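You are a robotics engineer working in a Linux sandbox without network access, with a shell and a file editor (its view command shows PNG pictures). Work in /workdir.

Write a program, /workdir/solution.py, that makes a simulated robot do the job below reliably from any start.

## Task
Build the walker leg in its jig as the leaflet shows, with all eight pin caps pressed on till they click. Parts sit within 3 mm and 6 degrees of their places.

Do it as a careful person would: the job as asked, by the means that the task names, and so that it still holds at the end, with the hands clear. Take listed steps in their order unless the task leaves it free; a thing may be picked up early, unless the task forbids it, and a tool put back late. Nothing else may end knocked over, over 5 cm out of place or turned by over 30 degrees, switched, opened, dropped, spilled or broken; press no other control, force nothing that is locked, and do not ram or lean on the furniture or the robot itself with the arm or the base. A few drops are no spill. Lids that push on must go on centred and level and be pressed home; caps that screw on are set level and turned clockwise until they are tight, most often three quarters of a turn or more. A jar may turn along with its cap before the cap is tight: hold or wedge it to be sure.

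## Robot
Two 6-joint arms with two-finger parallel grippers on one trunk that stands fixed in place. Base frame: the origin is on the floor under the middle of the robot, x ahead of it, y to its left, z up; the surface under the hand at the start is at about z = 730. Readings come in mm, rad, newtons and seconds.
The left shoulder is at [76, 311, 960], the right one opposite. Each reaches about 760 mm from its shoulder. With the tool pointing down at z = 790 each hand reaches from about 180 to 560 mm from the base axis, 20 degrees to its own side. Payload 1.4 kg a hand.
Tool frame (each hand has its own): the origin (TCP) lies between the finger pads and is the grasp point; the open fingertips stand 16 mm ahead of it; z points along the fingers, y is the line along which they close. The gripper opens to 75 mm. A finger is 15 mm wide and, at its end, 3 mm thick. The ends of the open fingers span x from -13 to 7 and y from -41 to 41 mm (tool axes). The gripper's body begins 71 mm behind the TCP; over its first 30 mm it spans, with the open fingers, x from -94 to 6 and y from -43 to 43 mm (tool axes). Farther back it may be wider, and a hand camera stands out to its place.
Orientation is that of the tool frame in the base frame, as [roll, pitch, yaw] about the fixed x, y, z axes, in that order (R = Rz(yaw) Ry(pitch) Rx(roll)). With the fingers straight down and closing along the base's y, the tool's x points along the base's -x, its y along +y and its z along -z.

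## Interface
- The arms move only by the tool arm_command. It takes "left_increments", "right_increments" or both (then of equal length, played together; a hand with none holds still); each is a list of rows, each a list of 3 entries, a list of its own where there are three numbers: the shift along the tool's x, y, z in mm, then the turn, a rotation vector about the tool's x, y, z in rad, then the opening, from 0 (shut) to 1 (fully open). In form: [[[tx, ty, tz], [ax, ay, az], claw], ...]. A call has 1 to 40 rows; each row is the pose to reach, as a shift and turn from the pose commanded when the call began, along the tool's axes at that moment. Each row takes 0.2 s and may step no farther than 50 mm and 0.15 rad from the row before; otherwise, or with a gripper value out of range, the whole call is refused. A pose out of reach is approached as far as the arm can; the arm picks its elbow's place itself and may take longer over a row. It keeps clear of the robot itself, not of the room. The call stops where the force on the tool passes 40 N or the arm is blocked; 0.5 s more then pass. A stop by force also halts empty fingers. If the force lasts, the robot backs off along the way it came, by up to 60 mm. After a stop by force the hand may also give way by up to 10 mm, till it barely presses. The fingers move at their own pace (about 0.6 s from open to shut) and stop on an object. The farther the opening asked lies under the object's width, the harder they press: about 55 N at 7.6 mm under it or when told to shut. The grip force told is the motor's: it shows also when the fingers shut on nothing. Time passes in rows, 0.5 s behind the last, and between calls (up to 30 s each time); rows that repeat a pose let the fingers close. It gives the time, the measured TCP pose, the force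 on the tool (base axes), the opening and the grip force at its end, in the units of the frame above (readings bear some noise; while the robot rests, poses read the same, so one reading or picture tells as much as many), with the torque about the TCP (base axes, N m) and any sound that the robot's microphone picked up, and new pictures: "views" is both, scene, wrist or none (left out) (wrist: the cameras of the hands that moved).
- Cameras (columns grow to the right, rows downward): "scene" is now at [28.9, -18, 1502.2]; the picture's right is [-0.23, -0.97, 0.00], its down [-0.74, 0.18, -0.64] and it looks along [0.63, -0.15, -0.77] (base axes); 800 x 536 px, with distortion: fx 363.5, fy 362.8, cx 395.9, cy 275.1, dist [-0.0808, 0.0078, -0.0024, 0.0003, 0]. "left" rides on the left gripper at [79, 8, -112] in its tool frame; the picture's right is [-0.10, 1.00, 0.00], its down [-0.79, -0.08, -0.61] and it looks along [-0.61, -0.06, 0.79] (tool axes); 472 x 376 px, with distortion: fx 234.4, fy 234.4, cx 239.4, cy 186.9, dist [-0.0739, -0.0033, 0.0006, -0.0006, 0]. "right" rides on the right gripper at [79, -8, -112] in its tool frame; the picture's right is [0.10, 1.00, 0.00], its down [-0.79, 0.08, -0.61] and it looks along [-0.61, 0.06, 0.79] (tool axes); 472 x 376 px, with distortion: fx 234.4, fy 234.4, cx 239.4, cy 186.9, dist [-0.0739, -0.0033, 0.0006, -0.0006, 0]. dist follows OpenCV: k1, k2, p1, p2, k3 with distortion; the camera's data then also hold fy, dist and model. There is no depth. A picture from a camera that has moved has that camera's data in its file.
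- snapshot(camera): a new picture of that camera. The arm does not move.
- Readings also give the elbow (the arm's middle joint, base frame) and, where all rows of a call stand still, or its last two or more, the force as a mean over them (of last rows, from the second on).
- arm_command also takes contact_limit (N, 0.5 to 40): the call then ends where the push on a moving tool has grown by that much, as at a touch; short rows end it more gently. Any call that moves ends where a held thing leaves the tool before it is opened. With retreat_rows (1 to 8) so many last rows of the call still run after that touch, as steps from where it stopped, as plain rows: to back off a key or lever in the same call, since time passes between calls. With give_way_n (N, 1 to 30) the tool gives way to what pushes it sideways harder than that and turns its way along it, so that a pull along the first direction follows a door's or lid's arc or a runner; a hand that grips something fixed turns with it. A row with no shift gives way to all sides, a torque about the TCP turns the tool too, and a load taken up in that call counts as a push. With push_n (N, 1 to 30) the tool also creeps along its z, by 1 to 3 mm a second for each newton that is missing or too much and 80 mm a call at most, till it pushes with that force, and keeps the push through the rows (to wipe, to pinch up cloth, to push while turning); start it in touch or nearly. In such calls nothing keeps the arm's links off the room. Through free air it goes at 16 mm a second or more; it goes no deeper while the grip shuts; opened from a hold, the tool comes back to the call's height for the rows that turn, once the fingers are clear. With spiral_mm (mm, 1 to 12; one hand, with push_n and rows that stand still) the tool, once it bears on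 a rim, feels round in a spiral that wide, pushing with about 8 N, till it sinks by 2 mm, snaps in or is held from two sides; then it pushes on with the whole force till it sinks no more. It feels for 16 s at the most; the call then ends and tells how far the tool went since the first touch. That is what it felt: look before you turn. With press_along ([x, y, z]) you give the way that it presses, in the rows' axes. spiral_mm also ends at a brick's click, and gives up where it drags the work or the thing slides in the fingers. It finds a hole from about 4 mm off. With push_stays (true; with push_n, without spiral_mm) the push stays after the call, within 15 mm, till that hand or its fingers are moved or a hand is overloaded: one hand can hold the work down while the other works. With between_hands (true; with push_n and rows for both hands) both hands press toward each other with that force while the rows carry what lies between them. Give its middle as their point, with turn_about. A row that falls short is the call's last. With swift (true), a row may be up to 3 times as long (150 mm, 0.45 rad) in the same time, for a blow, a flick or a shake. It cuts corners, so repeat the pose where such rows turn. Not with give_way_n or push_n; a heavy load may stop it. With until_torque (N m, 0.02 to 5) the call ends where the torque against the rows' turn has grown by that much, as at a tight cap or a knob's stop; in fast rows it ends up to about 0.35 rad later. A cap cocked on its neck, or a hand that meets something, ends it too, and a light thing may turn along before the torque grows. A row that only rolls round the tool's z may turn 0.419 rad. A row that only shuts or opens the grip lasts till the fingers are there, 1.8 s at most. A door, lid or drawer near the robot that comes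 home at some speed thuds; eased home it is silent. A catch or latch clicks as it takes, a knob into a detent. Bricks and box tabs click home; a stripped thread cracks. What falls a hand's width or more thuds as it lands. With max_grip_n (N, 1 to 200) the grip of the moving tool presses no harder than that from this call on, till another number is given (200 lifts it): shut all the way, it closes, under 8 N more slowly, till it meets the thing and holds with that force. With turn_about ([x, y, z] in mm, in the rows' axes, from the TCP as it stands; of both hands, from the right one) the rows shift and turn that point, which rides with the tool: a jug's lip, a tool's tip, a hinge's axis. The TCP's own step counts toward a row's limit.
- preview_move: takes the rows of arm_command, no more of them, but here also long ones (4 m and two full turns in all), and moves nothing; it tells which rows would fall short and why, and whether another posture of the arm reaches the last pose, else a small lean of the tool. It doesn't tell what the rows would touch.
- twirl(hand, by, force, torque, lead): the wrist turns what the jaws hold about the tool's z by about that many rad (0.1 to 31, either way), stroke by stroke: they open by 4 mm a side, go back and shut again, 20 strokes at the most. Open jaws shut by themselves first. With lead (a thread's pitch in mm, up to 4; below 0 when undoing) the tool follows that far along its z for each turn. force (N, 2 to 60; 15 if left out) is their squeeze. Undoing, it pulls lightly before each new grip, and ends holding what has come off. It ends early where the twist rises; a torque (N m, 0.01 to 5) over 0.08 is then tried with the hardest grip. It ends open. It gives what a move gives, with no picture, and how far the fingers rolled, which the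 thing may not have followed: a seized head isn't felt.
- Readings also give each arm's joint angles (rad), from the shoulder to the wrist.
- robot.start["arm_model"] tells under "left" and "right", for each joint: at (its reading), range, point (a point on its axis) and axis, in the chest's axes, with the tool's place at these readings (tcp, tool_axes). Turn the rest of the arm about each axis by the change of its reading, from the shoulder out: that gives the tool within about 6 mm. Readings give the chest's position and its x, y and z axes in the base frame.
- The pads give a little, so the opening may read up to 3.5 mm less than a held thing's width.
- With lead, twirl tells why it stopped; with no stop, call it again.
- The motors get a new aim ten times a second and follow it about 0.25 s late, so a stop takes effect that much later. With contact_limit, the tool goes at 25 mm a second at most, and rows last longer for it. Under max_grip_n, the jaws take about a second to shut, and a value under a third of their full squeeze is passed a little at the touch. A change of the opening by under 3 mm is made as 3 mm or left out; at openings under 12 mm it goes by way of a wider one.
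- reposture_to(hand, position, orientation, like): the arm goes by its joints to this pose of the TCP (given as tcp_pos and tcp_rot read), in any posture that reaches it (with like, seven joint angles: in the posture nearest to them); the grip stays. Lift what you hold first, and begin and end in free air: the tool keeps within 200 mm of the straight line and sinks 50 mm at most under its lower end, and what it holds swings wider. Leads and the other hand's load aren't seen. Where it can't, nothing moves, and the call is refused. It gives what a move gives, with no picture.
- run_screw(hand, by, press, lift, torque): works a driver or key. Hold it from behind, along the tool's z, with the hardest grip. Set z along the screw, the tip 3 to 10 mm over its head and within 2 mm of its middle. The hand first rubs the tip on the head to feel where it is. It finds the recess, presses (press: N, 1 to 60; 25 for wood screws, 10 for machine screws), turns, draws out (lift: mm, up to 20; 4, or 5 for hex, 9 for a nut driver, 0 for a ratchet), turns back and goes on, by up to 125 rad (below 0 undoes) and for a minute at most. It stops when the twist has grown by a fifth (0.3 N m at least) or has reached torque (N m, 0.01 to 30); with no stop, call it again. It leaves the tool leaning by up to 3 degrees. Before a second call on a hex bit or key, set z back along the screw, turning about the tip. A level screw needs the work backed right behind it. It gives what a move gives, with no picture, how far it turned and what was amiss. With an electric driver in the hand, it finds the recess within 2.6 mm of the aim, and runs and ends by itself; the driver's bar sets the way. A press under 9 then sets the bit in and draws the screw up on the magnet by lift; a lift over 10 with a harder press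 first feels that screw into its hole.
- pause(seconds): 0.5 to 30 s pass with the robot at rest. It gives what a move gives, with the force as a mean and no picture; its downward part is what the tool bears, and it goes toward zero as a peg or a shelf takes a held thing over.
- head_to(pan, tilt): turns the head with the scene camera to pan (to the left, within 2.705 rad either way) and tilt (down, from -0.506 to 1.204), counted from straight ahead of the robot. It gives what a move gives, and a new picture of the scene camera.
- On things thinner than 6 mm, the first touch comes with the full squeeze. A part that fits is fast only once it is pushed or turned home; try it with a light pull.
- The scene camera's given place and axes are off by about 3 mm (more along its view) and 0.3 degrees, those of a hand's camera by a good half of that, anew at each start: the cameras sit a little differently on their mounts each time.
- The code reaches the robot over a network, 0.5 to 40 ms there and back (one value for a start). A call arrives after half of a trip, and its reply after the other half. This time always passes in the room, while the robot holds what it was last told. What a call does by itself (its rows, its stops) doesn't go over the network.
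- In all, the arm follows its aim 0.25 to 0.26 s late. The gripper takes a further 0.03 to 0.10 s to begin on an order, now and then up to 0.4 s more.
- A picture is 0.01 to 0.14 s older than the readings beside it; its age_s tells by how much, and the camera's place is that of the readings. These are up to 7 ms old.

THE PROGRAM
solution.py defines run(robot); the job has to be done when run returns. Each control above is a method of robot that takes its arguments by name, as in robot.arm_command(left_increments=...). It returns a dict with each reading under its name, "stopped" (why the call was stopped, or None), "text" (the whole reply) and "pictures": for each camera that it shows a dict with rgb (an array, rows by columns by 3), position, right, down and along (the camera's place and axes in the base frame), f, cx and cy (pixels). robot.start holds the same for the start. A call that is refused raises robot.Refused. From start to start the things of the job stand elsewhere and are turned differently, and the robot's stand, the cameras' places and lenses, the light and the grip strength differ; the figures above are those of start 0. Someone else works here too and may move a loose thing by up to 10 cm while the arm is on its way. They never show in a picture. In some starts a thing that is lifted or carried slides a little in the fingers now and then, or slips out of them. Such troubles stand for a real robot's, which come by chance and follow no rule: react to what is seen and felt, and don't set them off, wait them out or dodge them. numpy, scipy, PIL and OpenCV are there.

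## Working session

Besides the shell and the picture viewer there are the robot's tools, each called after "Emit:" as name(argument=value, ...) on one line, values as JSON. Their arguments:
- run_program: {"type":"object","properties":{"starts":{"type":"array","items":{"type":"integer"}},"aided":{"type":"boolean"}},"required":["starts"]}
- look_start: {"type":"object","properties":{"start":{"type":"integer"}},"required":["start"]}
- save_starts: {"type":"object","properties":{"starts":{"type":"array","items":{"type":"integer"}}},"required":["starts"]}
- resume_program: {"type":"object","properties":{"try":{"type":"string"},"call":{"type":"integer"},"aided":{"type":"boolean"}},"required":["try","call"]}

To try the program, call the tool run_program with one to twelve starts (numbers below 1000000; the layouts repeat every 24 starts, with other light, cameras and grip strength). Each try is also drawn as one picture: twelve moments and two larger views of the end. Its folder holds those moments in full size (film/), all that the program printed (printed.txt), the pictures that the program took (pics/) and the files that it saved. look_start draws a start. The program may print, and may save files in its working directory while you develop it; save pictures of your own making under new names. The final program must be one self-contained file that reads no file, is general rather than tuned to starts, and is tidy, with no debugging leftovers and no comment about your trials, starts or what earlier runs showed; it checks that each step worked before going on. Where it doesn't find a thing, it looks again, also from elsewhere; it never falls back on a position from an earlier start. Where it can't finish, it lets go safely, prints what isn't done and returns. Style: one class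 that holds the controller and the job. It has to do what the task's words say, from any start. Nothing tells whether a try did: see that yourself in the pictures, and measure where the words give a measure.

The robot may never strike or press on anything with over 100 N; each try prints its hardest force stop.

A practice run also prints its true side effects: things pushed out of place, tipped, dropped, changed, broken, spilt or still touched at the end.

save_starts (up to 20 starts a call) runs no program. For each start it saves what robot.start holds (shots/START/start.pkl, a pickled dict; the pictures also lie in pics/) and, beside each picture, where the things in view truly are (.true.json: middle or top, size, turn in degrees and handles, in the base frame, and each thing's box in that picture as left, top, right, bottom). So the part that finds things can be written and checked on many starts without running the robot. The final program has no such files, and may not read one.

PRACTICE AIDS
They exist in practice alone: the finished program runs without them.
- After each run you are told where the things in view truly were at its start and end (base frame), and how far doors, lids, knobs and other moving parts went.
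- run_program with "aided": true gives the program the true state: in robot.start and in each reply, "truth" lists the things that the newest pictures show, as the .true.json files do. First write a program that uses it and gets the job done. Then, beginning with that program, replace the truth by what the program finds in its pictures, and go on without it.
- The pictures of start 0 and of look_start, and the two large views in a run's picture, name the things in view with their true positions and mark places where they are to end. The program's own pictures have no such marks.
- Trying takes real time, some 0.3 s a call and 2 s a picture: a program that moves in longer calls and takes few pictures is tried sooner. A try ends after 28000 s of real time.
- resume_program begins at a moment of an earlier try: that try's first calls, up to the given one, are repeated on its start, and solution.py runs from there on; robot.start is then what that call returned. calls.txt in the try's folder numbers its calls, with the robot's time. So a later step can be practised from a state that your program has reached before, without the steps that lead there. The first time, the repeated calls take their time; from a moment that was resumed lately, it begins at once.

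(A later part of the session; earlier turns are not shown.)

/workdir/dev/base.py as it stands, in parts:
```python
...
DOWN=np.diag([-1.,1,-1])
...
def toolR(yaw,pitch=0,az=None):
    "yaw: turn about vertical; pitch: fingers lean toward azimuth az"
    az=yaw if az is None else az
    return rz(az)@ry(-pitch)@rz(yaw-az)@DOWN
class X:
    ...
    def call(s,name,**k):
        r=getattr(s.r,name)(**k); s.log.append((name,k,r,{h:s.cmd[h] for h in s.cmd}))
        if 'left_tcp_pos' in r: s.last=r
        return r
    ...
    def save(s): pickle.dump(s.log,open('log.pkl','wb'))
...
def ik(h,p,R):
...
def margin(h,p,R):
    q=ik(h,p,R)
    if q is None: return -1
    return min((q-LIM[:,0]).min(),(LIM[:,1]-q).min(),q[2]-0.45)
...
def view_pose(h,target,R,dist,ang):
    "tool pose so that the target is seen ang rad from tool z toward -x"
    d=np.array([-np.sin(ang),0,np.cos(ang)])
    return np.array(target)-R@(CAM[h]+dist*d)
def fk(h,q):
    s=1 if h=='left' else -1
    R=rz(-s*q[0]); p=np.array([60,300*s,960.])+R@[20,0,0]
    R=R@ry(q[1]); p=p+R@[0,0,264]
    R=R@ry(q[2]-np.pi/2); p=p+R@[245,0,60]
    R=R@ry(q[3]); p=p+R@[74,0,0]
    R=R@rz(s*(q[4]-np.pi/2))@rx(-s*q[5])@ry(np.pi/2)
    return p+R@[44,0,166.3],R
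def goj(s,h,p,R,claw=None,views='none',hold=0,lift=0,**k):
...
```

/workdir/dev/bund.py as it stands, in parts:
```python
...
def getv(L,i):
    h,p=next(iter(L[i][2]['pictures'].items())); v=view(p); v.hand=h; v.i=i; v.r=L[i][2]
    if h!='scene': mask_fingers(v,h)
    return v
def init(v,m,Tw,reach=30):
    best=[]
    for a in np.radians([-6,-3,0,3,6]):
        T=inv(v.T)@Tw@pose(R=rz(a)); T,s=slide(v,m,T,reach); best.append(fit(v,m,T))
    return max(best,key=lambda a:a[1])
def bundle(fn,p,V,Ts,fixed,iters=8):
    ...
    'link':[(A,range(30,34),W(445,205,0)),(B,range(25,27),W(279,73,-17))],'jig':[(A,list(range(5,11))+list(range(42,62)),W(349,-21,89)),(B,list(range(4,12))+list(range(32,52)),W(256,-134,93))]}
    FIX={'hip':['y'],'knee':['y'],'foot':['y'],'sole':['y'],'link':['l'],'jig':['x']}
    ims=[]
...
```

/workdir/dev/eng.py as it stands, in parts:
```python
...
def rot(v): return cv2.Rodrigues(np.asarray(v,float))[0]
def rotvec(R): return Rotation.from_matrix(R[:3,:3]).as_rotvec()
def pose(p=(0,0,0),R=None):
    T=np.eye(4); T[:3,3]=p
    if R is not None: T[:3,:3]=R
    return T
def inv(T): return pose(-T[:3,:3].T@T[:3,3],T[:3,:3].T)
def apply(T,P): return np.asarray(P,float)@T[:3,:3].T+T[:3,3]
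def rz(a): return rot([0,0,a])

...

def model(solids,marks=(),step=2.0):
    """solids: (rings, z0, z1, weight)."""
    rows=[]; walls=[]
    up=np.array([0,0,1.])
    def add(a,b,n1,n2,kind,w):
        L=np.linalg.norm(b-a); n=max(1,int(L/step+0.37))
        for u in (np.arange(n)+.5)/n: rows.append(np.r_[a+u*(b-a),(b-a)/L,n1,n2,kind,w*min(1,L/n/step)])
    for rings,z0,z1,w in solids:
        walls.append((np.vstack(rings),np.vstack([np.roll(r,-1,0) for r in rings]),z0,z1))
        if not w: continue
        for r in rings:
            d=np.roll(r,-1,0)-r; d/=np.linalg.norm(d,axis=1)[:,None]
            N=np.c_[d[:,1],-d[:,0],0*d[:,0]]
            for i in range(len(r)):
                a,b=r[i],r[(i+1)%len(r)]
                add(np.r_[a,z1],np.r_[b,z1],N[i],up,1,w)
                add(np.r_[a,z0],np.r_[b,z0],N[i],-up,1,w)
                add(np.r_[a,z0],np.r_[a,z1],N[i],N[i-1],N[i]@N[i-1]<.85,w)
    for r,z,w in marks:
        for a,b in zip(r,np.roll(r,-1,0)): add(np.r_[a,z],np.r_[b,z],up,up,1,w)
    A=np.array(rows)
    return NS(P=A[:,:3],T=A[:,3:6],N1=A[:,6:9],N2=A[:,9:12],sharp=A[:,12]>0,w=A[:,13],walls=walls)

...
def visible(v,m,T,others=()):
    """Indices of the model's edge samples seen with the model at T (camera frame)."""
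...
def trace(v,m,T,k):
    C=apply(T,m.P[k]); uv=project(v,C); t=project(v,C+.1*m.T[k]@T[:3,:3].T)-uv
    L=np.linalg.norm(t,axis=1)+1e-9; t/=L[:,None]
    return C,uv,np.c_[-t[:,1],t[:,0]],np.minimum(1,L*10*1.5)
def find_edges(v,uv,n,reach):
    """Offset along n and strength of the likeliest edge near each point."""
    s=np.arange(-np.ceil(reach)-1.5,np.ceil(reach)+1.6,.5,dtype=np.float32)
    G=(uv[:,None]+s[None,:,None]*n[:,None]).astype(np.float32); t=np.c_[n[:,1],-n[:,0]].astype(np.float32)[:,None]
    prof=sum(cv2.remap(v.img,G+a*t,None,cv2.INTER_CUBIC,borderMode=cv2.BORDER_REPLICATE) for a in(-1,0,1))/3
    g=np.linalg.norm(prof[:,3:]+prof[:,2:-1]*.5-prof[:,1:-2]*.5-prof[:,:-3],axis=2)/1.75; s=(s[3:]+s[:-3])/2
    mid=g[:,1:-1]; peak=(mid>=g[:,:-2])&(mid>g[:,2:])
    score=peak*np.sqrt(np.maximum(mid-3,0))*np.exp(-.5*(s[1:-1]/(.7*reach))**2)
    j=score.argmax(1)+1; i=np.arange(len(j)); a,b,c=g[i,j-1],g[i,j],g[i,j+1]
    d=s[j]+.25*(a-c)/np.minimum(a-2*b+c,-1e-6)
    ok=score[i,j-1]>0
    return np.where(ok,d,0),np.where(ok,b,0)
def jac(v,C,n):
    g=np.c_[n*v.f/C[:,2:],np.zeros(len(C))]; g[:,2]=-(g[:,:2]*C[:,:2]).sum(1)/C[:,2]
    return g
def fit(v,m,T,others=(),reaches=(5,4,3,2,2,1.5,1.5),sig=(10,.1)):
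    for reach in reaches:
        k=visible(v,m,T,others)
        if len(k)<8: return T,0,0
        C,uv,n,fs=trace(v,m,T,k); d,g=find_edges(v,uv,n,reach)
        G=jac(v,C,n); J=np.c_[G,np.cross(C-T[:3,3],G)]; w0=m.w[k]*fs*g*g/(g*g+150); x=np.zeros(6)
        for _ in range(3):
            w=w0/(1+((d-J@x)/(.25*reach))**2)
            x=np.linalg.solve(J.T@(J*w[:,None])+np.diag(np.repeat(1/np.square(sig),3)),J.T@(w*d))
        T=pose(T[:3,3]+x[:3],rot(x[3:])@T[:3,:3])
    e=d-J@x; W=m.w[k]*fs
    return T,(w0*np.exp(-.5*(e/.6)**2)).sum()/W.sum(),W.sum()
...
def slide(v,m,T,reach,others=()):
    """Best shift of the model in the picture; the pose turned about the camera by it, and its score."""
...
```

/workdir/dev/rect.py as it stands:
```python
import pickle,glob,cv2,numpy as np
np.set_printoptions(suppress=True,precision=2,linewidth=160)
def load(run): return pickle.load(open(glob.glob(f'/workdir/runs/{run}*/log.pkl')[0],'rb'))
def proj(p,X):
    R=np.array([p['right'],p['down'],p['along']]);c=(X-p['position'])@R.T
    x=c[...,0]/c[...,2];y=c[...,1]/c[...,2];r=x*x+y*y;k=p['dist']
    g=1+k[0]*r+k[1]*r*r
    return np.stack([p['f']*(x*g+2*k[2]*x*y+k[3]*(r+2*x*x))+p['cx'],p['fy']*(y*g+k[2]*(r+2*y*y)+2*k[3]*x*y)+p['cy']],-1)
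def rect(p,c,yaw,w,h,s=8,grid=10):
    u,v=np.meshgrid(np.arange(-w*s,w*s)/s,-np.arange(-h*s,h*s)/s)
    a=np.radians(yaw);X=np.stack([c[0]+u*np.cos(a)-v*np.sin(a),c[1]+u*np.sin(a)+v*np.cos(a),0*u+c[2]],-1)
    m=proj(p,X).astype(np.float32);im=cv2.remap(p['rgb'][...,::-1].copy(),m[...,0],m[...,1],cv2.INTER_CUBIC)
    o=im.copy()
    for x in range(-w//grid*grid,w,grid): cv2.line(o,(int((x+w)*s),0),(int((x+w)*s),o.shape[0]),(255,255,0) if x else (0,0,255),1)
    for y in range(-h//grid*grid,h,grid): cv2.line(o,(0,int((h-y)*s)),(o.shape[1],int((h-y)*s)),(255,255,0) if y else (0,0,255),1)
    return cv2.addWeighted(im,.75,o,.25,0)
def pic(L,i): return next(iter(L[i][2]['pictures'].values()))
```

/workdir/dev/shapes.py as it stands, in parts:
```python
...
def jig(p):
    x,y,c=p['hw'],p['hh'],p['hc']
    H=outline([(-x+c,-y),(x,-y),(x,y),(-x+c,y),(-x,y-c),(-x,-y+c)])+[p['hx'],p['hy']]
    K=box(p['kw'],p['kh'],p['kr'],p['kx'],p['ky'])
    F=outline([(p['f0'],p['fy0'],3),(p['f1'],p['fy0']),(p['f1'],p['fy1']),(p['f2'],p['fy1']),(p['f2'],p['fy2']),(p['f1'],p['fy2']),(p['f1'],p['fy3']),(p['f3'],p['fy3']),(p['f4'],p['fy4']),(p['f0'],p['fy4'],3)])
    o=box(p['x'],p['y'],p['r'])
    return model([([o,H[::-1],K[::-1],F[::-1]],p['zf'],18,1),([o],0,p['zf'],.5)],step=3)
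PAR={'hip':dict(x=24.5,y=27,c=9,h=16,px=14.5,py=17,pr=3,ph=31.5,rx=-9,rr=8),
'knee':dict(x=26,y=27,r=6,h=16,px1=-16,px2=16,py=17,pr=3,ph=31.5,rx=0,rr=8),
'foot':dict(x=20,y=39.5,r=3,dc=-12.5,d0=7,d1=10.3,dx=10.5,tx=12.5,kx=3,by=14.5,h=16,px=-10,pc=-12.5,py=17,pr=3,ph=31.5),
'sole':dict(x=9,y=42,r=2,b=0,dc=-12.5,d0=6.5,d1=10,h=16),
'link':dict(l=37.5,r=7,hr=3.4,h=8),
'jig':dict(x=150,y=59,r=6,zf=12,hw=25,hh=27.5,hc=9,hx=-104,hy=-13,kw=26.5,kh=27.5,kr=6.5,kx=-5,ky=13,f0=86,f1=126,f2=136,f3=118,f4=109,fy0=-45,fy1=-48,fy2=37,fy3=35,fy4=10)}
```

View /tmp/m.png

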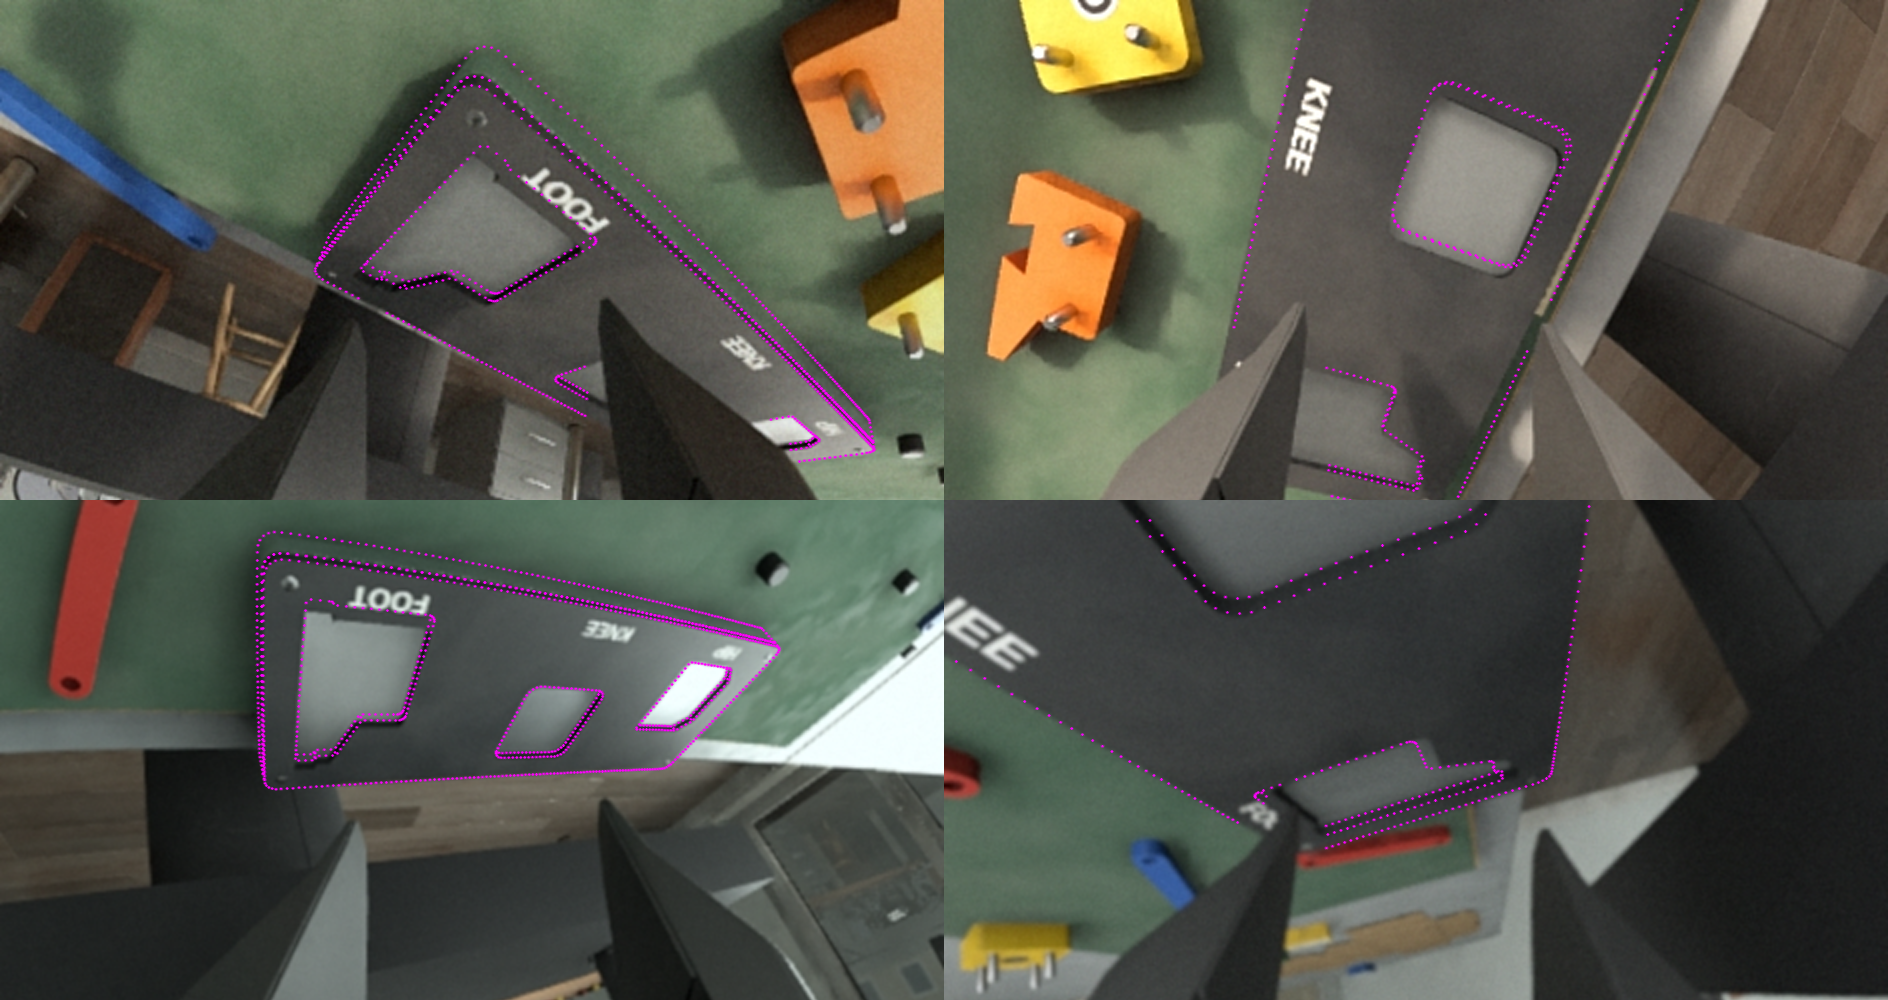

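```bash
cd /workdir/dev; python3 - <<'E'
import re
s=open('eng.py').read()
s=s.replace("""    def add(a,b,n1,n2,kind,w):""","""    def add(a,b,n1,n2,kind,w,pol=(0,0)):""").replace("kind,w*min(1,L/n/step)])","kind,w*min(1,L/n/step),pol])")
s=s.replace("""        for r in rings:
            d=""","""        for j,r in enumerate(rings):
            d=""").replace("N[i],up,1,w)","N[i],up,1,w,(-tone,tone*(j>0)))").replace("N[i],-up,1,w)","N[i],-up,1,w,(tone,0))")
s=s.replace("def model(solids,marks=(),step=2.0):","def model(solids,marks=(),step=2.0,tone=0):").replace("w=A[:,13],","w=A[:,13],tone=A[:,14:16],")
s=s.replace("""    return C,uv,np.c_[-t[:,1],t[:,0]],np.minimum(1,L*10*1.5)
def find_edges(v,uv,n,reach):""","""    return C,uv,np.c_[-t[:,1],t[:,0]],np.minimum(1,L*10*1.5)
def tones(m,T,k):
    return np.where(((inv(T)[:3,3]-m.P[k])*m.N1[k]).sum(1)>0,m.tone[k,0],m.tone[k,1])
def find_edges(v,uv,n,reach,tone=0):""")
s=s.replace("""    g=np.linalg.norm(prof[:,3:]+prof[:,2:-1]*.5-prof[:,1:-2]*.5-prof[:,:-3],axis=2)/1.75; s=(s[3:]+s[:-3])/2
""","""    D=(prof[:,3:]+prof[:,2:-1]*.5-prof[:,1:-2]*.5-prof[:,:-3])/1.75; g=np.linalg.norm(D,axis=2); s=(s[3:]+s[:-3])/2
""").replace("peak=(mid>=g[:,:-2])&(mid>g[:,2:])","peak=(mid>=g[:,:-2])&(mid>g[:,2:])&(D[:,1:-1].sum(2)*np.reshape(tone,(-1,1))>=0)")
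s=s.replace("d,g=find_edges(v,uv,n,reach)\n        G","d,g=find_edges(v,uv,n,reach,tones(m,T,k))\n        G")
open('eng.py','w').write(s)
s=open('bund.py').read()
s=s.replace("find_edges(v,uv,n,reach)","find_edges(v,uv,n,reach,tones(m,T,k))")
s=s.replace("T,s=slide(v,m,T,reach); best.append(fit(v,m,T))","T,s=slide(v,m,T,reach); best.append(fit(v,m,T,reaches=(9,9,7,5,4,3,2,2,1.5,1.5)))")
s=s.replace("    return max(best","    best.append(fit(v,m,inv(v.T)@Tw,reaches=(20,20,15,12,9,9,7,5,4,3,2,2,1.5,1.5)))\n    return max(best").replace("'jig':['x']","'jig':['y']")
open('bund.py','w').write(s)
s=open('shapes.py').read()
s=s.replace("([o],0,p['zf'],.5)],step=3)","([o],0,p['zf'],0)],step=3,tone=1)")
s=re.sub(r"'jig':dict\(.*\)","'jig':dict(x=150,y=59,r=6,zf=14,hw=25,hh=27.5,hc=9.3,hx=-102.5,hy=-11,kw=26.5,kh=27.5,kr=6.5,kx=-3.5,ky=14.6,f0=84.6,f1=125.6,f2=135,f3=117,f4=106.6,fy0=-43.6,fy1=-46,fy2=38.5,fy3=36.4,fy4=11.4)",s)
open('shapes.py','w').write(s)
E
time python3 bund.py jig
```

```text
[0.61, 0.56, 0.54, 0.45, 0.65, 0.52, 0.56, 0.57, 0.63, 0.55, 0.65, 0.57, 0.53, 0.59, 0.44, 0.52, 0.62, 0.6, 0.72, 0.63, 0.68, 0.71, 0.52, 0.45, 0.63, 0.67, 0.42, 0.36, 0.38, 0.34, 0.33, 0.43, 0.41, 0.52, 0.39, 0.42, 0.32, 0.54, 0.41, 0.36, 0.51, 0.44, 0.36, 0.41, 0.44, 0.48, 0.17, 0.42, 0.35, 0.52, 0.34, 0.3]
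jig 52 mad 0.19 bias 0.24 {'x': 150.27, 'y': 59.0, 'r': 6.35, 'zf': 13.09, 'hw': 25.06, 'hh': 27.53, 'hc': 9.35, 'hx': -102.76, 'hy': -11.04, 'kw': 26.54, 'kh': 27.53, 'kr': 6.86, 'kx': -4.15, 'ky': 14.99, 'f0': 85.33, 'f1': 125.29, 'f2': 135.92, 'f3': 117.02, 'f4': 106.32, 'fy0': -44.65, 'fy1': -47.17, 'fy2': 39.94, 'fy3': 37.38, 'fy4': 12.74}
[0.66 0.56 0.54 0.54 0.78 0.67 0.62 0.63 0.7  0.59 0.84 0.63 0.68 0.62 0.48 0.58 0.79 0.73 0.75 0.69 0.73 0.8  0.61 0.45 0.62 0.69 0.46 0.41 0.34 0.34 0.31
 0.48 0.4  0.51 0.4  0.44 0.38 0.58 0.48 0.4  0.54 0.45 0.39 0.44 0.45 0.49 0.18 0.41 0.39 0.56 0.34 0.29]
jig 41 mad 0.18 bias 0.25 {'x': 150.18, 'y': 59.0, 'r': 6.32, 'zf': 13.07, 'hw': 25.04, 'hh': 27.52, 'hc': 9.33, 'hx': -102.67, 'hy': -11.05, 'kw': 26.53, 'kh': 27.53, 'kr': 6.84, 'kx': -4.07, 'ky': 15.0, 'f0': 85.45, 'f1': 125.09, 'f2': 135.91, 'f3': 117.38, 'f4': 108.07, 'fy0': -44.98, 'fy1': -47.48, 'fy2': 41.12, 'fy3': 38.25, 'fy4': 16.44}
real	0m21.997s
user	0m21.323s
sys	0m0.872s
```

View /tmp/m.png

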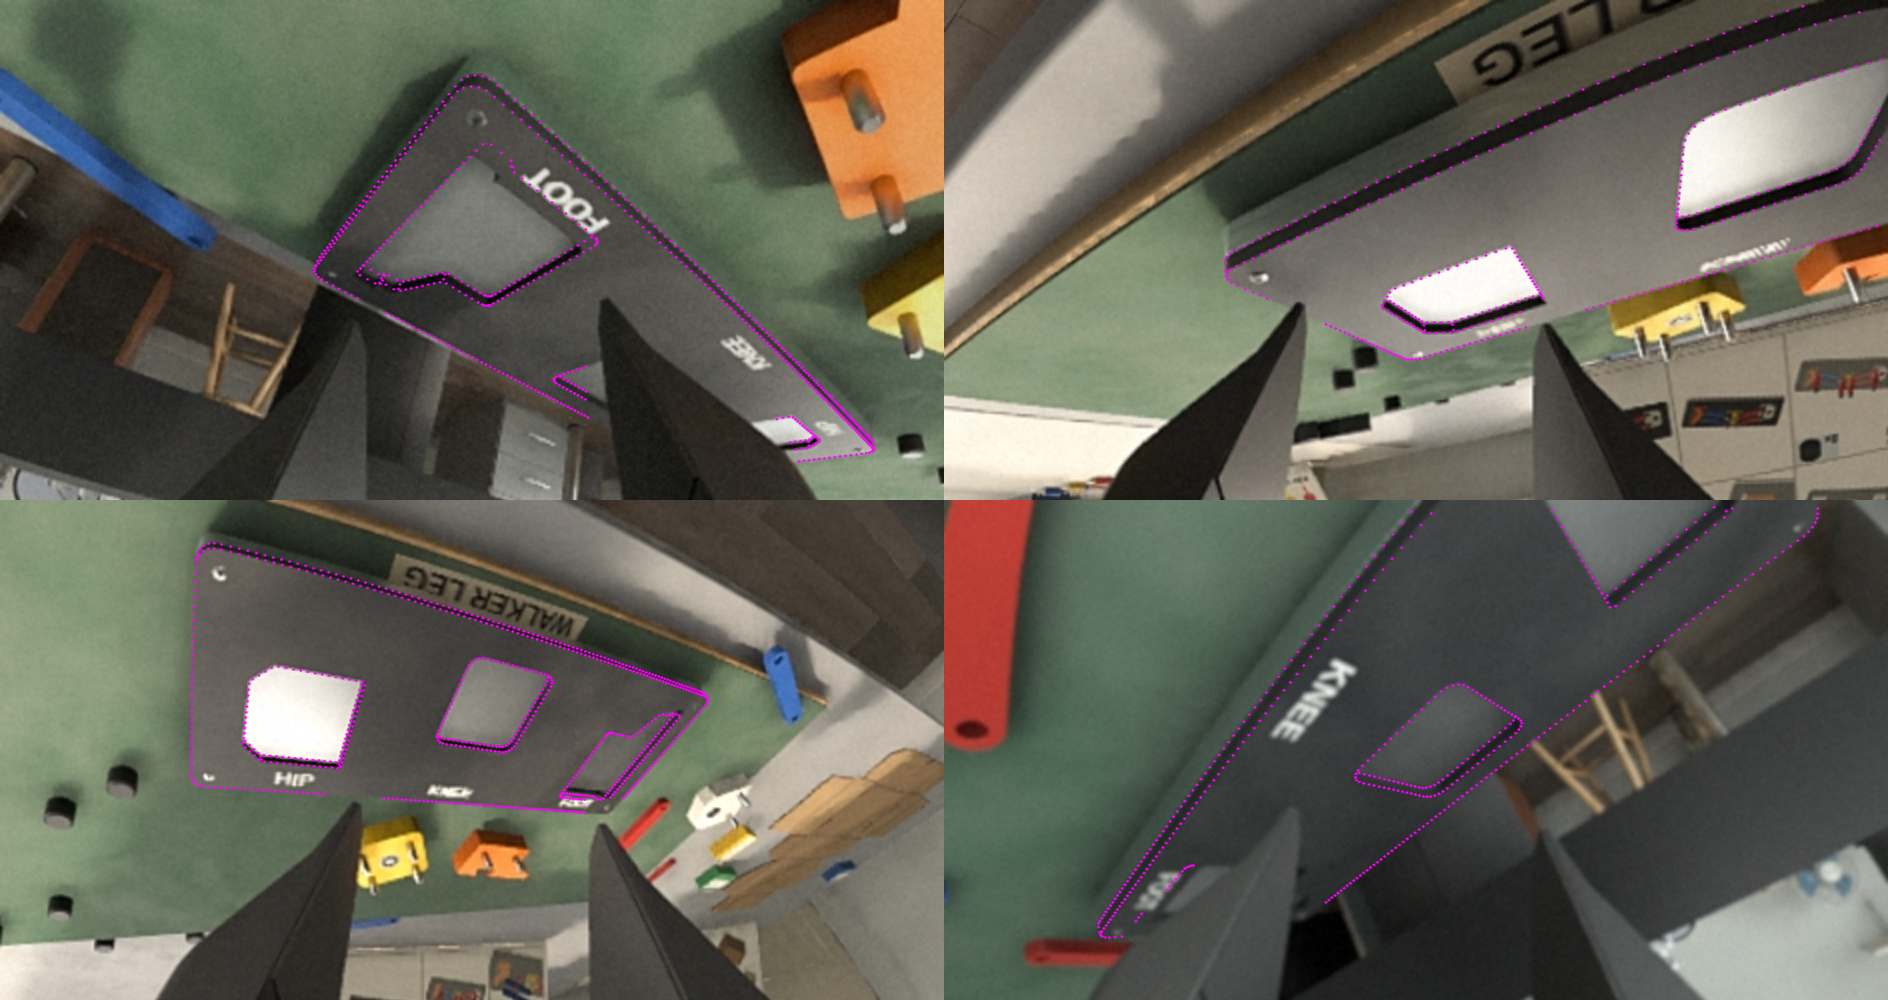

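```bash
cd /workdir/dev; python3 - <<'E'
import re
s=open('shapes.py').read()
s=re.sub(r"'jig':dict\(.*\)","'jig':dict(x=150,y=59,r=6.3,zf=13,hw=25,hh=27.5,hc=9.3,hx=-102.6,hy=-11,kw=26.5,kh=27.5,kr=6.5,kx=-4,ky=15,f0=85.4,f1=125.6,f2=135.8,f3=118,f4=108.5,fy0=-38.5,fy1=-41,fy2=44,fy3=41.5,fy4=16.5)",s)
open('shapes.py','w').write(s)
E
time python3 bund.py jig
```

```text
[0.71, 0.7, 0.72, 0.6, 0.84, 0.76, 0.63, 0.64, 0.73, 0.59, 0.82, 0.63, 0.73, 0.65, 0.49, 0.57, 0.82, 0.74, 0.77, 0.7, 0.75, 0.82, 0.61, 0.68, 0.67, 0.73, 0.48, 0.46, 0.39, 0.48, 0.64, 0.51, 0.39, 0.51, 0.4, 0.46, 0.41, 0.61, 0.51, 0.43, 0.57, 0.45, 0.41, 0.45, 0.47, 0.51, 0.18, 0.41, 0.4, 0.61, 0.48, 0.34]
jig 52 mad 0.18 bias 0.26 {'x': 150.14, 'y': 59.0, 'r': 6.22, 'zf': 13.07, 'hw': 25.06, 'hh': 27.54, 'hc': 9.34, 'hx': -102.63, 'hy': -11.03, 'kw': 26.55, 'kh': 27.53, 'kr': 6.89, 'kx': -4.04, 'ky': 15.0, 'f0': 85.51, 'f1': 125.73, 'f2': 136.0, 'f3': 118.78, 'f4': 108.11, 'fy0': -38.47, 'fy1': -40.84, 'fy2': 44.92, 'fy3': 41.59, 'fy4': 16.53}
[0.73 0.73 0.73 0.62 0.86 0.77 0.64 0.64 0.74 0.59 0.84 0.63 0.74 0.65 0.49 0.58 0.84 0.75 0.78 0.7  0.75 0.83 0.61 0.69 0.68 0.74 0.48 0.47 0.43 0.57 0.65
 0.51 0.4  0.52 0.41 0.47 0.41 0.62 0.51 0.44 0.59 0.46 0.42 0.45 0.48 0.52 0.18 0.42 0.41 0.61 0.5  0.34]
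jig 41 mad 0.18 bias 0.27 {'x': 150.1, 'y': 59.0, 'r': 6.22, 'zf': 13.06, 'hw': 25.04, 'hh': 27.53, 'hc': 9.33, 'hx': -102.58, 'hy': -11.04, 'kw': 26.53, 'kh': 27.52, 'kr': 6.86, 'kx': -4.0, 'ky': 15.01, 'f0': 85.54, 'f1': 125.71, 'f2': 135.98, 'f3': 118.76, 'f4': 108.12, 'fy0': -38.48, 'fy1': -40.82, 'fy2': 44.92, 'fy3': 41.6, 'fy4': 16.55}
real	0m22.243s
user	0m21.633s
sys	0m0.800s
```

```bash
cd /workdir
cd dev; python3 - <<'E'
import re
s=open('shapes.py').read()
s=s[:s.index('PAR=')]+'''PAR={'hip':dict(x=24.5,y=27,c=9,h=16,px=13.5,py=17,pr=3,ph=30.7,rx=-9.5,rr=8),
'knee':dict(x=26,y=27,r=6,h=16,px1=-15,px2=15,py=17,pr=3,ph=30.7,rx=0,rr=8),
'foot':dict(x=20,y=39.5,r=3,dc=-12.5,d0=6.8,d1=10.55,dx=10.6,tx=13,kx=2.3,by=14.5,h=16,px=-9,pc=-12.5,py=17,pr=3,ph=30.7),
'sole':dict(x=9,y=42,r=2,b=0.4,dc=-13,d0=6,d1=10,h=16),
'link':dict(l=37.335,r=7,hr=3.5,h=8),
'jig':dict(x=150,y=59,r=6,zf=13,hw=25,hh=27.5,hc=9.3,hx=-102.5,hy=-11,kw=26.5,kh=27.5,kr=6.7,kx=-4,ky=15,f0=85.5,f1=125.7,f2=135.9,f3=118.7,f4=108.1,fy0=-38.5,fy1=-40.9,fy2=44.9,fy3=41.5,fy4=16.5)}
'''
open('shapes.py','w').write(s)
E
cat > kin.py <<'E'
from bund import *
from scipy.optimize import least_squares
def rx(a): return rot([a,0,0])
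def ry(a): return rot([0,a,0])
def chain(h,q,ex=None):
    s=1 if h=='left' else -1
    P=[np.array([60,300*s,960.])];A=[np.array([0,0,-s])];R=rz(-s*q[0])
    P.append(P[-1]+R@[20,0,0]);A.append(R[:,1]);R=R@ry(q[1])
    P.append(P[-1]+R@[0,0,264]);A.append(R[:,1]);R=R@ry(q[2]-np.pi/2)
    P.append(P[-1]+R@[245,0,60]);A.append(R[:,1]);R=R@ry(q[3])
    P.append(P[-1]+R@[74,0,0]);A.append(s*R[:,2]);R=R@rz(s*(q[4]-np.pi/2))
    P.append(P[-1]);A.append(-s*R[:,0]);R=R@rx(-s*q[5])@ry(np.pi/2)
    return pose(P[-1]+R@[44,0,166.3],R),np.array(P),np.array(A)
def grav(h,q):
    T,P,A=chain(h,q)
    C=[(P[1]+P[2])/2,(P[2]+P[3])/2,(P[3]+P[4])/2,P[4]+T[:3,2]*75]; M=[1.4,1.0,.45,1.0]; first=[1,2,3,5]
    return np.array([sum(A[j]@np.cross(c-P[j],[0,0,-9.81*m]) for c,m,f in zip(C,M,first) if f>=j)/1000 for j in range(6)])
def readT(r,h): return pose(r[h+'_tcp_pos'],Rotation.from_euler('xyz',r[h+'_tcp_rot']).as_matrix())
def info(v,m,T):
    k=visible(v,m,T);C,uv,n,fs=trace(v,m,T,k);d,g=find_edges(v,uv,n,1.5,tones(m,T,k));G=jac(v,C,n);J=np.c_[G,np.cross(C,G)]
    w=m.w[k]*fs*g*g/(g*g+150)/(1+(d/.4)**2);return J.T@(J*w[:,None])
def collect(L,Tw,I):
    m=jig(PAR['jig']);out=[]
    for i in I:
        if i>=len(L) or not L[i][2].get('pictures'): continue
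        v=getv(L,i)
        if v.hand=='scene':continue
        T,s,n=init(v,m,Tw)
        if n<60: continue
        q=np.delete(v.r[v.hand+'_joint angles'],2);qp=np.delete(L[i-1][2][v.hand+'_joint angles'],2)
        out.append(NS(i=i,h=v.hand,T=T,s=s,H=info(v,m,T),q=q,dq=q-qp,Tr=readT(v.r,v.hand),Tc=v.T))
    return out
if __name__=='__main__':
    A=load('005');B=load('006')
    def W(x,y,yaw): return pose([x,y,742],rz(np.radians(yaw)))
    D=[(W(349,-21,89),collect(A,W(349,-21,89),list(range(5,11))+list(range(42,67)))),(W(256,-134,93),collect(B,W(256,-134,93),list(range(4,12))+list(range(32,52))))]
    pickle.dump(D,open('/tmp/kin.pkl','wb'))
    for Tw,O in D:
        for o in O:
            Tt=Tw@inv(o.T)@inv(o.Tc)@o.Tr
            print(o.i,o.h[0],'%.2f'%o.s,Tt[:3,3]-o.Tr[:3,3],np.degrees(rotvec(Tt[:3,:3]@o.Tr[:3,:3].T)),o.q)
E
python3 kin.py | awk 'NR%2==0'
```

```text
Traceback (most recent call last):
  File "/workdir/dev/kin.py", line 36, in <module>
    D=[(W(349,-21,89),collect(A,W(349,-21,89),list(range(5,11))+list(range(42,67)))),(W(256,-134,93),collect(B,W(256,-134,93),list(range(4,12))+list(range(32,52))))]
                                                                                                     ~~~~~~~^^^^^^^^^^^^^^^^^^^^^^^^^^^^^^^^^^^^^^^^^^^^^^^^^^^^^^^
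  File "/workdir/dev/kin.py", line 30, in collect
    q=np.delete(v.r[v.hand+'_joint angles'],2);qp=np.delete(L[i-1][2][v.hand+'_joint angles'],2)
                                                            ~~~~~~~~~^^^^^^^^^^^^^^^^^^^^^^^^
KeyError: 'left_joint angles'
```

```bash
cd /workdir/dev; python3 -c "
from rect import *
print(load('006')[3][2].keys(), load('006')[3][2]['text'][:300])"
sed -i "s/qp=np.delete(L\[i-1\]\[2\]\[v.hand+'_joint angles'\],2)/qp=np.delete(next(e[2] for e in L[i-1::-1] if 'left_elbow' in e[2])[v.hand+'_joint angles'],2)/" kin.py; python3 kin.py | awk 'NR%2==0'
```

```text
dict_keys(['stopped', 'text', 'taken', 'truth', 'pictures']) taken
6 l 0.71 [-0.06 -5.41  4.58] [-0.78 -4.27 -1.25] [ 0.46  0.38  2.29  0.03  0.98 -0.75]
8 l 0.62 [-1.82 -2.88 -6.17] [-1.53 -3.54 -2.4 ] [0.38 0.94 1.26 1.19 1.3  0.78]
10 l 0.77 [-3.7  -6.7  -2.82] [-1.65 -1.08 -1.93] [0.73 0.84 1.41 1.26 2.03 1.97]
43 r 0.64 [ 5.57 -7.16 -6.38] [-0.68  1.03  4.65] [ 0.42  0.15  2.61 -0.16  1.15 -0.94]
45 r 0.60 [ 4.07 -8.38  5.83] [2.35 2.96 3.27] [0.39 0.95 1.2  1.22 1.48 0.48]
47 r 0.63 [-0.82 -5.55  2.19] [0.13 6.22 2.56] [0.62 0.81 1.46 1.29 2.02 1.93]
50 r 0.65 [ 13.27 -12.64  -2.81] [-1.47  4.9   3.66] [ 1.    1.02  0.98  1.29  1.69 -0.76]
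52 r 0.57 [  5.42 -15.78  -3.09] [-1.36  3.18  4.64] [0.75 0.65 1.68 0.58 1.58 0.29]
54 r 0.75 [  0.67 -10.54  -0.13] [-1.66  5.96  2.87] [0.81 1.   1.08 1.4  2.06 1.79]
57 r 0.70 [ 5.49 -3.83 -1.94] [1.33 0.24 3.95] [ 0.3   0.22  2.3   0.35  0.89 -0.96]
59 r 0.82 [  5.48 -16.81 -10.98] [-5.07  2.81  4.48] [1.02 0.2  2.32 0.16 2.05 0.91]
61 r 0.69 [  3.35 -11.92   0.36] [-1.1   4.25  3.7 ] [0.86 0.77 1.19 1.32 1.75 1.42]
64 r 0.74 [  7.6  -10.71  -4.95] [0.33 3.71 4.05] [ 0.71  1.22  0.56  1.41  1.46 -1.54]
66 r 0.71 [ 7.37 -5.83 -1.12] [2.04 2.19 3.53] [ 0.54  1.13  0.74  1.41  1.09 -1.57]
5 l 0.73 [  5.39  17.17 -10.11] [ 3.03  4.14 -1.94] [ 0.87  0.32  1.94  0.58  1.03 -1.74]
7 l 0.47 [12.43 23.65 -9.72] [ 5.24  3.29 -2.05] [ 1.23  0.67  1.47  0.85  1.65 -1.14]
9 l 0.51 [ 10.38  16.31 -10.72] [ 4.04  3.6  -1.68] [ 0.95  0.49  1.95  0.2   1.15 -0.14]
11 l 0.51 [12.46 26.61 -8.34] [ 4.79  3.72 -1.59] [1.15 0.78 1.14 1.16 1.63 1.86]
33 r 0.51 [-1.89  1.64  0.36] [ 0.74 -0.69 -0.16] [-0.15 -0.2   2.83  0.24  0.9  -1.04]
35 r 0.46 [-3.17  1.93  0.62] [ 0.59 -0.21 -0.08] [ 0.32  0.01  2.69  0.05  0.95 -0.5 ]
37 r 0.61 [-1.21  0.62 -5.93] [ 1.18 -0.5  -1.28] [0.76 0.85 1.51 1.39 2.02 1.59]
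39 r 0.43 [ 0.39  2.1  -1.41] [ 0.93  0.25 -0.59] [0.55 0.49 1.98 0.7  1.33 1.31]
41 r 0.45 [-1.47  0.61 -0.24] [ 0.63 -0.9  -0.5 ] [-0.1  -0.09  2.66  0.61  0.86 -1.9 ]
43 r 0.45 [-1.96  0.77 -0.73] [ 0.56 -0.05 -0.22] [ 0.48 -0.68  2.84  0.49  1.17 -1.18]
45 r 0.51 [-3.04  2.29 -0.72] [ 0.71 -0.34 -0.16] [ 0.47 -0.16  2.59  0.34  1.31 -0.02]
47 r 0.41 [-2.51  1.42 -5.87] [ 1.15 -0.17 -1.12] [0.84 0.86 1.41 1.37 1.78 0.7 ]
49 r 0.60 [ 0.45  0.98 -3.13] [ 1.33 -1.29 -1.34] [0.56 0.71 1.57 1.35 1.61 1.61]
51 r 0.34 [2.11 4.25 0.38] [ 0.74  1.45 -0.42] [ 0.95 -0.52  2.41  1.01  1.88  1.83]
```

```bash
cd /workdir/dev; cat > kin2.py <<'E'
from kin import *
D=pickle.load(open('/tmp/kin.pkl','rb'))
def predict(o,a,terms):
    g=o.g
    dq=a[:6]+('c' in terms)*a[6:12]*g/10+('b' in terms)*a[12:18]*np.tanh(g/.05)+('d' in terms)*a[18:24]*np.sign(o.dq)+('s' in terms)*a[24:30]*(o.q-[.6,.5,1.7,.8,1.5,0])
    T=chain(o.h,o.q+dq)[0]@inv(chain(o.h,o.q)[0])
    if 'B' in terms: T=pose(a[36:39]*300+[60,300*(1 if o.h=='left' else -1),960],rot(a[39:42]*.3))@pose([-60,-300*(1 if o.h=='left' else -1),-960])@T
    return T@o.Tc@pose(a[30:33]*30,rot(a[33:36]*.06))
for Tw,O in D:
  for h in('left','right'):
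    S=[o for o in O if o.h==h and o.s>.38]
    if len(S)<12: continue
    for o in S: o.g=grav(h,o.q)
    for terms in ['','c','cb','cd','cs','cB','cdsB']:
        def res(a,show=False):
            out=[];E=[]
            for o in S:
                Tj=Tw@pose([a[42]*30,a[43]*30,0],rz(a[44]*.1))
                X=inv(predict(o,a,terms))@Tj@inv(o.T); e=np.r_[X[:3,3],rotvec(X)]
                C=np.linalg.inv(o.H)*4+np.diag([.3**2]*3+[.001**2]*3)
                out.append(np.linalg.cholesky(np.linalg.inv(C)).T@e)
                p=apply(X,[0,0,140])-[0,0,140];E.append(np.r_[p,np.degrees(e[3:])])
            if show: return np.array(E)
            return np.r_[np.concatenate(out),a/.04]
        r=least_squares(res,np.zeros(45),loss='soft_l1',f_scale=2); a=r.x;E=res(a,True)
        print(h,len(S),'%-5s'%terms,'cost %.0f'%r.cost,'rms',np.sqrt(np.median(E**2,0))*1.48)
        print('     off',np.degrees(a[:6]),*[f'{t} {np.degrees(a[6*i+6:6*i+12])}' for i,t in enumerate('cbds') if t in terms],'cam',a[30:33]*30,np.degrees(a[33:36]*.06),*(['B',a[36:39]*300,np.degrees(a[39:42]*.3)] if 'B' in terms else []))
E
python3 kin2.py
```

```text
right 22       cost 227 rms [1.12 1.39 1.54 0.56 0.34 0.22]
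     off [-1.14  0.29  0.75  2.48 -2.27 -5.36] cam [ 0.32 -0.26 -2.05] [-0.09  0.03  0.  ]
right 22 c     cost 198 rms [0.83 1.07 1.34 0.4  0.28 0.24]
     off [-1.28  0.72 -0.33  2.93 -2.16 -5.38] c [ 0.   -0.1   0.51  3.81 -3.17 -0.  ] cam [-0.07 -1.05 -1.47] [-0.15  0.14  0.1 ]
right 22 cb    cost 194 rms [0.9  1.14 1.32 0.37 0.29 0.24]
     off [-1.31  0.48 -0.31  3.04 -2.12 -5.36] c [ 0.   -0.2   0.62  2.05 -0.96 -0.  ] b [ 0.    0.48 -0.31  0.11 -0.11 -0.  ] cam [-0.23 -1.02 -1.52] [-0.14  0.17  0.12]
right 22 cd    cost 139 rms [0.68 1.   0.83 0.4  0.29 0.18]
     off [-1.44  0.97 -1.32  2.9  -2.19 -5.5 ] c [-0.   -0.29  2.4   3.07 -2.18  0.  ] d [-0.17  0.01  0.08 -0.02 -0.09 -0.21] cam [-0.09 -1.27 -1.3 ] [-0.2   0.16  0.11]
right 22 cs    cost 173 rms [0.79 0.97 1.53 0.37 0.25 0.2 ]
     off [-1.46  1.45 -2.22  3.44 -2.17 -5.39] c [-0.   -0.17  2.04  2.65 -0.33  0.  ] s [-0.75  0.35  0.57  0.2   0.1  -0.11] cam [-0.07 -1.26 -1.56] [-0.21  0.14  0.09]
right 22 cB    cost 120 rms [0.98 0.36 1.01 0.13 0.21 0.17]
     off [-0.91 -0.18  0.3   3.36 -2.58 -5.3 ] c [-0.    0.53 -0.33  4.37  0.63  0.  ] cam [-0.   -0.48 -1.76] [-0.18  0.11  0.07] B [14.37  0.57 -5.82] [-0.09 -0.86 -0.08]
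right 22 cdsB  cost 65 rms [0.43 0.17 0.51 0.09 0.18 0.08]
     off [-0.97  0.69 -1.56  3.89 -2.56 -5.38] c [ 0.   -0.31  2.32  0.48  0.07  0.  ] d [-0.16  0.    0.04  0.02 -0.06 -0.07] s [-0.14  0.73  0.23 -0.36 -0.24  0.01] cam [-0.15 -0.92 -1.44] [-0.31  0.16  0.11] B [12.53  0.1  -6.55] [-0.12 -0.85 -0.09]
right 18       cost 68 rms [0.51 0.97 0.72 0.33 0.28 0.3 ]
     off [-0.42  0.07  0.65 -1.37 -0.94  0.32] cam [1.68 0.52 0.22] [ 0.28 -0.02 -0.07]
right 18 c     cost 50 rms [0.75 0.62 0.45 0.28 0.27 0.27]
     off [-0.5  -0.61  0.46 -0.99 -0.84  0.17] c [0.   0.75 0.24 3.45 0.14 0.  ] cam [ 1.66 -0.33  0.65] [ 0.23  0.04 -0.02]
right 18 cb    cost 48 rms [0.76 0.57 0.38 0.28 0.27 0.3 ]
     off [-0.5  -0.37  0.25 -0.96 -0.85  0.17] c [ 0.    0.8   0.15  2.84 -0.53  0.  ] b [-0.   -0.31  0.25  0.07  0.05 -0.  ] cam [ 1.63 -0.47  0.75] [ 0.21  0.04 -0.02]
right 18 cd    cost 34 rms [0.67 0.41 0.38 0.25 0.3  0.24]
     off [-0.5  -0.51  0.49 -1.12 -0.82  0.14] c [0.   0.67 0.29 2.76 0.22 0.  ] d [-0.13 -0.09 -0.09 -0.06 -0.05  0.05] cam [ 1.57 -0.13  0.46] [ 0.17  0.04 -0.02]
right 18 cs    cost 39 rms [0.69 0.45 0.49 0.23 0.15 0.27]
     off [-0.48 -0.34  0.04 -0.96 -0.8   0.2 ] c [-0.    0.68  0.68  0.37 -0.42  0.  ] s [-0.5  -0.37 -0.23 -0.46 -0.16 -0.02] cam [ 1.74 -0.58  0.4 ] [ 0.12  0.02 -0.04]
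right 18 cB    cost 38 rms [0.64 0.32 0.52 0.13 0.23 0.18]
     off [-0.51  0.43  0.47 -1.3  -0.98  0.18] c [-0.    0.02 -0.03  3.13  1.5   0.  ] cam [ 1.39 -1.21  1.11] [0.16 0.07 0.01] B [-2.76 -0.38  1.71] [-0.11 -0.47 -0.05]
right 18 cdsB  cost 17 rms [0.48 0.27 0.47 0.09 0.15 0.09]
     off [-0.51  0.49 -0.03 -1.12 -0.94  0.17] c [-0.    0.26  0.59  0.42 -0.04 -0.  ] d [-0.13 -0.05 -0.02  0.   -0.06  0.01] s [-0.13 -0.15 -0.03 -0.38 -0.33  0.01] cam [ 1.31 -1.41  1.28] [0.05 0.08 0.01] B [-3.67 -0.82  1.  ] [ 0.   -0.64 -0.05]
```

```bash
cd /workdir; cat > dev/e3.py <<'E'
def park(x,h):
    s=1 if h=='left' else -1
    return x.goj(h,[250,s*480,980],toolR(0))
def run(robot):
    x=X(robot); rng=np.random.default_rng(1); t0=time.time()
    try:
        park(x,'left');park(x,'right')
        r=x.call('snapshot',camera='scene')
        c=np.array([t for t in r['truth'] if t['name']=='leg jig'][0]['centre'])
        for h in('left','right'):
            n=0;i0=len(x.log)
            while n<36:
                az=np.arctan2(c[1]-(300 if h=='left' else -300),c[0]-60)
                R=rz(az)@ry(-rng.uniform(-.5,.7))@rx(rng.uniform(-.5,.5))@rz(rng.uniform(-1.9,1.9))@DOWN
                p=view_pose(h,c+[0,rng.uniform(-100,100),0],R,rng.uniform(170,380),rng.uniform(.25,.5))
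                if not(p[2]>800 and margin(h,p,R)>0.12 and p[0]<620 and p[0]>250) or Rot.from_matrix(x.cmd[h][1].T@R).magnitude()>2.3 or abs(ik(h,p,R)[5]-ik(h,*x.cmd[h])[5])>2.2: continue
                if x.goj(h,p,R,views='wrist',hold=1,lift=20): n+=1
            print(h,i0,len(x.log),time.time()-t0)
            if h=='right':
                R=toolR(0.3,0.0); p=c+[-10,-40,60]
                x.goj(h,p,R,views='wrist',hold=1,lift=20)
                q0=ik(h,p,R)
                for j,st in enumerate([.003,.003,.003,.006,.006,.008]):
                    i0=len(x.log)
                    for k in [4,3,2,1,0,-1,-2,-3,-4,-3,-2,-1,0,1,2,3,4]:
                        q=q0.copy();q[j]+=k*st
                        x.goj(h,*fk(h,q),views='wrist')
                    print('joint',j,i0,len(x.log),time.time()-t0)
                x.goj(h,p+[0,0,80],R)
            else: x.goj(h,[400,100,950],toolR(-.5))
            park(x,h)
    finally: x.save()
E
cat dev/base.py dev/e3.py | sed "s/print('skip'.*; return None/return None/" > solution.py
```

```text
(no output)
```

Emit:
run_program(starts=[1], aided=true)

```text
start 1: the program ran to its end; ended at 283 s after 363 calls; force stops 0; side effects: none; picture: runs/007_start1/film.png
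truly, at the start (base frame, mm): leg jig middle [442.0, 8.0, 751.0], turned -90.0 degrees; hip block middle [541.0, 208.0, 758.0], turned -106.0 degrees; knee block middle [621.0, 272.0, 758.0], turned -177.0 degrees; foot block middle [550.0, 351.0, 758.0], turned 76.0 degrees; foot sole middle [612.0, -8.0, 750.0], turned -63.0 degrees; thigh link middle [344.0, 110.0, 746.0], turned -71.0 degrees; thigh link middle [449.0, 351.0, 746.0], turned 38.0 degrees; shin link middle [433.0, 253.0, 746.0], turned -85.0 degrees; shin link middle [485.0, -337.0, 746.0], turned 13.0 degrees; pin cap middle [576.0, 48.0, 748.0], turned -121.0 degrees; pin cap middle [311.0, -230.0, 736.0], turned -179.0 degrees; pin cap middle [547.0, -68.0, 748.0], turned -34.0 degrees; pin cap middle [376.0, -300.0, 748.0], turned -139.0 degrees; pin cap middle [356.0, -339.0, 748.0], turned -46.0 degrees; pin cap middle [590.0, -162.0, 748.0], turned -115.0 degrees; green project board middle [480.0, 10.0, 736.0], turned -90.0 degrees
truly, at the end (base frame, mm): leg jig middle [442.0, 8.0, 751.0], turned -90.0 degrees; hip block middle [541.0, 208.0, 758.0], turned -106.0 degrees; knee block middle [621.0, 272.0, 758.0], turned -177.0 degrees; foot block middle [550.0, 351.0, 758.0], turned 76.0 degrees; foot sole middle [612.0, -8.0, 750.0], turned -63.0 degrees; thigh link middle [344.0, 110.0, 746.0], turned -71.0 degrees; thigh link middle [449.0, 351.0, 746.0], turned 38.0 degrees; shin link middle [433.0, 253.0, 746.0], turned -85.0 degrees; shin link middle [485.0, -337.0, 746.0], turned 13.0 degrees; pin cap middle [576.0, 48.0, 748.0], turned -121.0 degrees; pin cap middle [311.0, -230.0, 736.0], turned -179.0 degrees; pin cap middle [547.0, -68.0, 748.0], turned -34.0 degrees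; pin cap middle [376.0, -300.0, 748.0], turned -139.0 degrees; pin cap middle [636.0, -196.0, 748.0], turned -136.0 degrees; pin cap middle [356.0, -339.0, 748.0], turned -46.0 degrees; pin cap middle [590.0, -162.0, 748.0], turned -115.0 degrees
truly, parts that move: brown mailer right front ear turns from 90 (shut) to 0 (open) degrees: -0 at the start, -0 to -0 on the way, -0 at the end
left 4 40 100.202876329422
right 42 78 199.33917117118835
joint 0 79 96 221.61920022964478
joint 1 96 113 239.4199719429016
joint 2 113 130 257.36432790756226
joint 3 130 147 276.3231735229492
joint 4 147 164 294.1280736923218
joint 5 164 181 311.65061116218567
```

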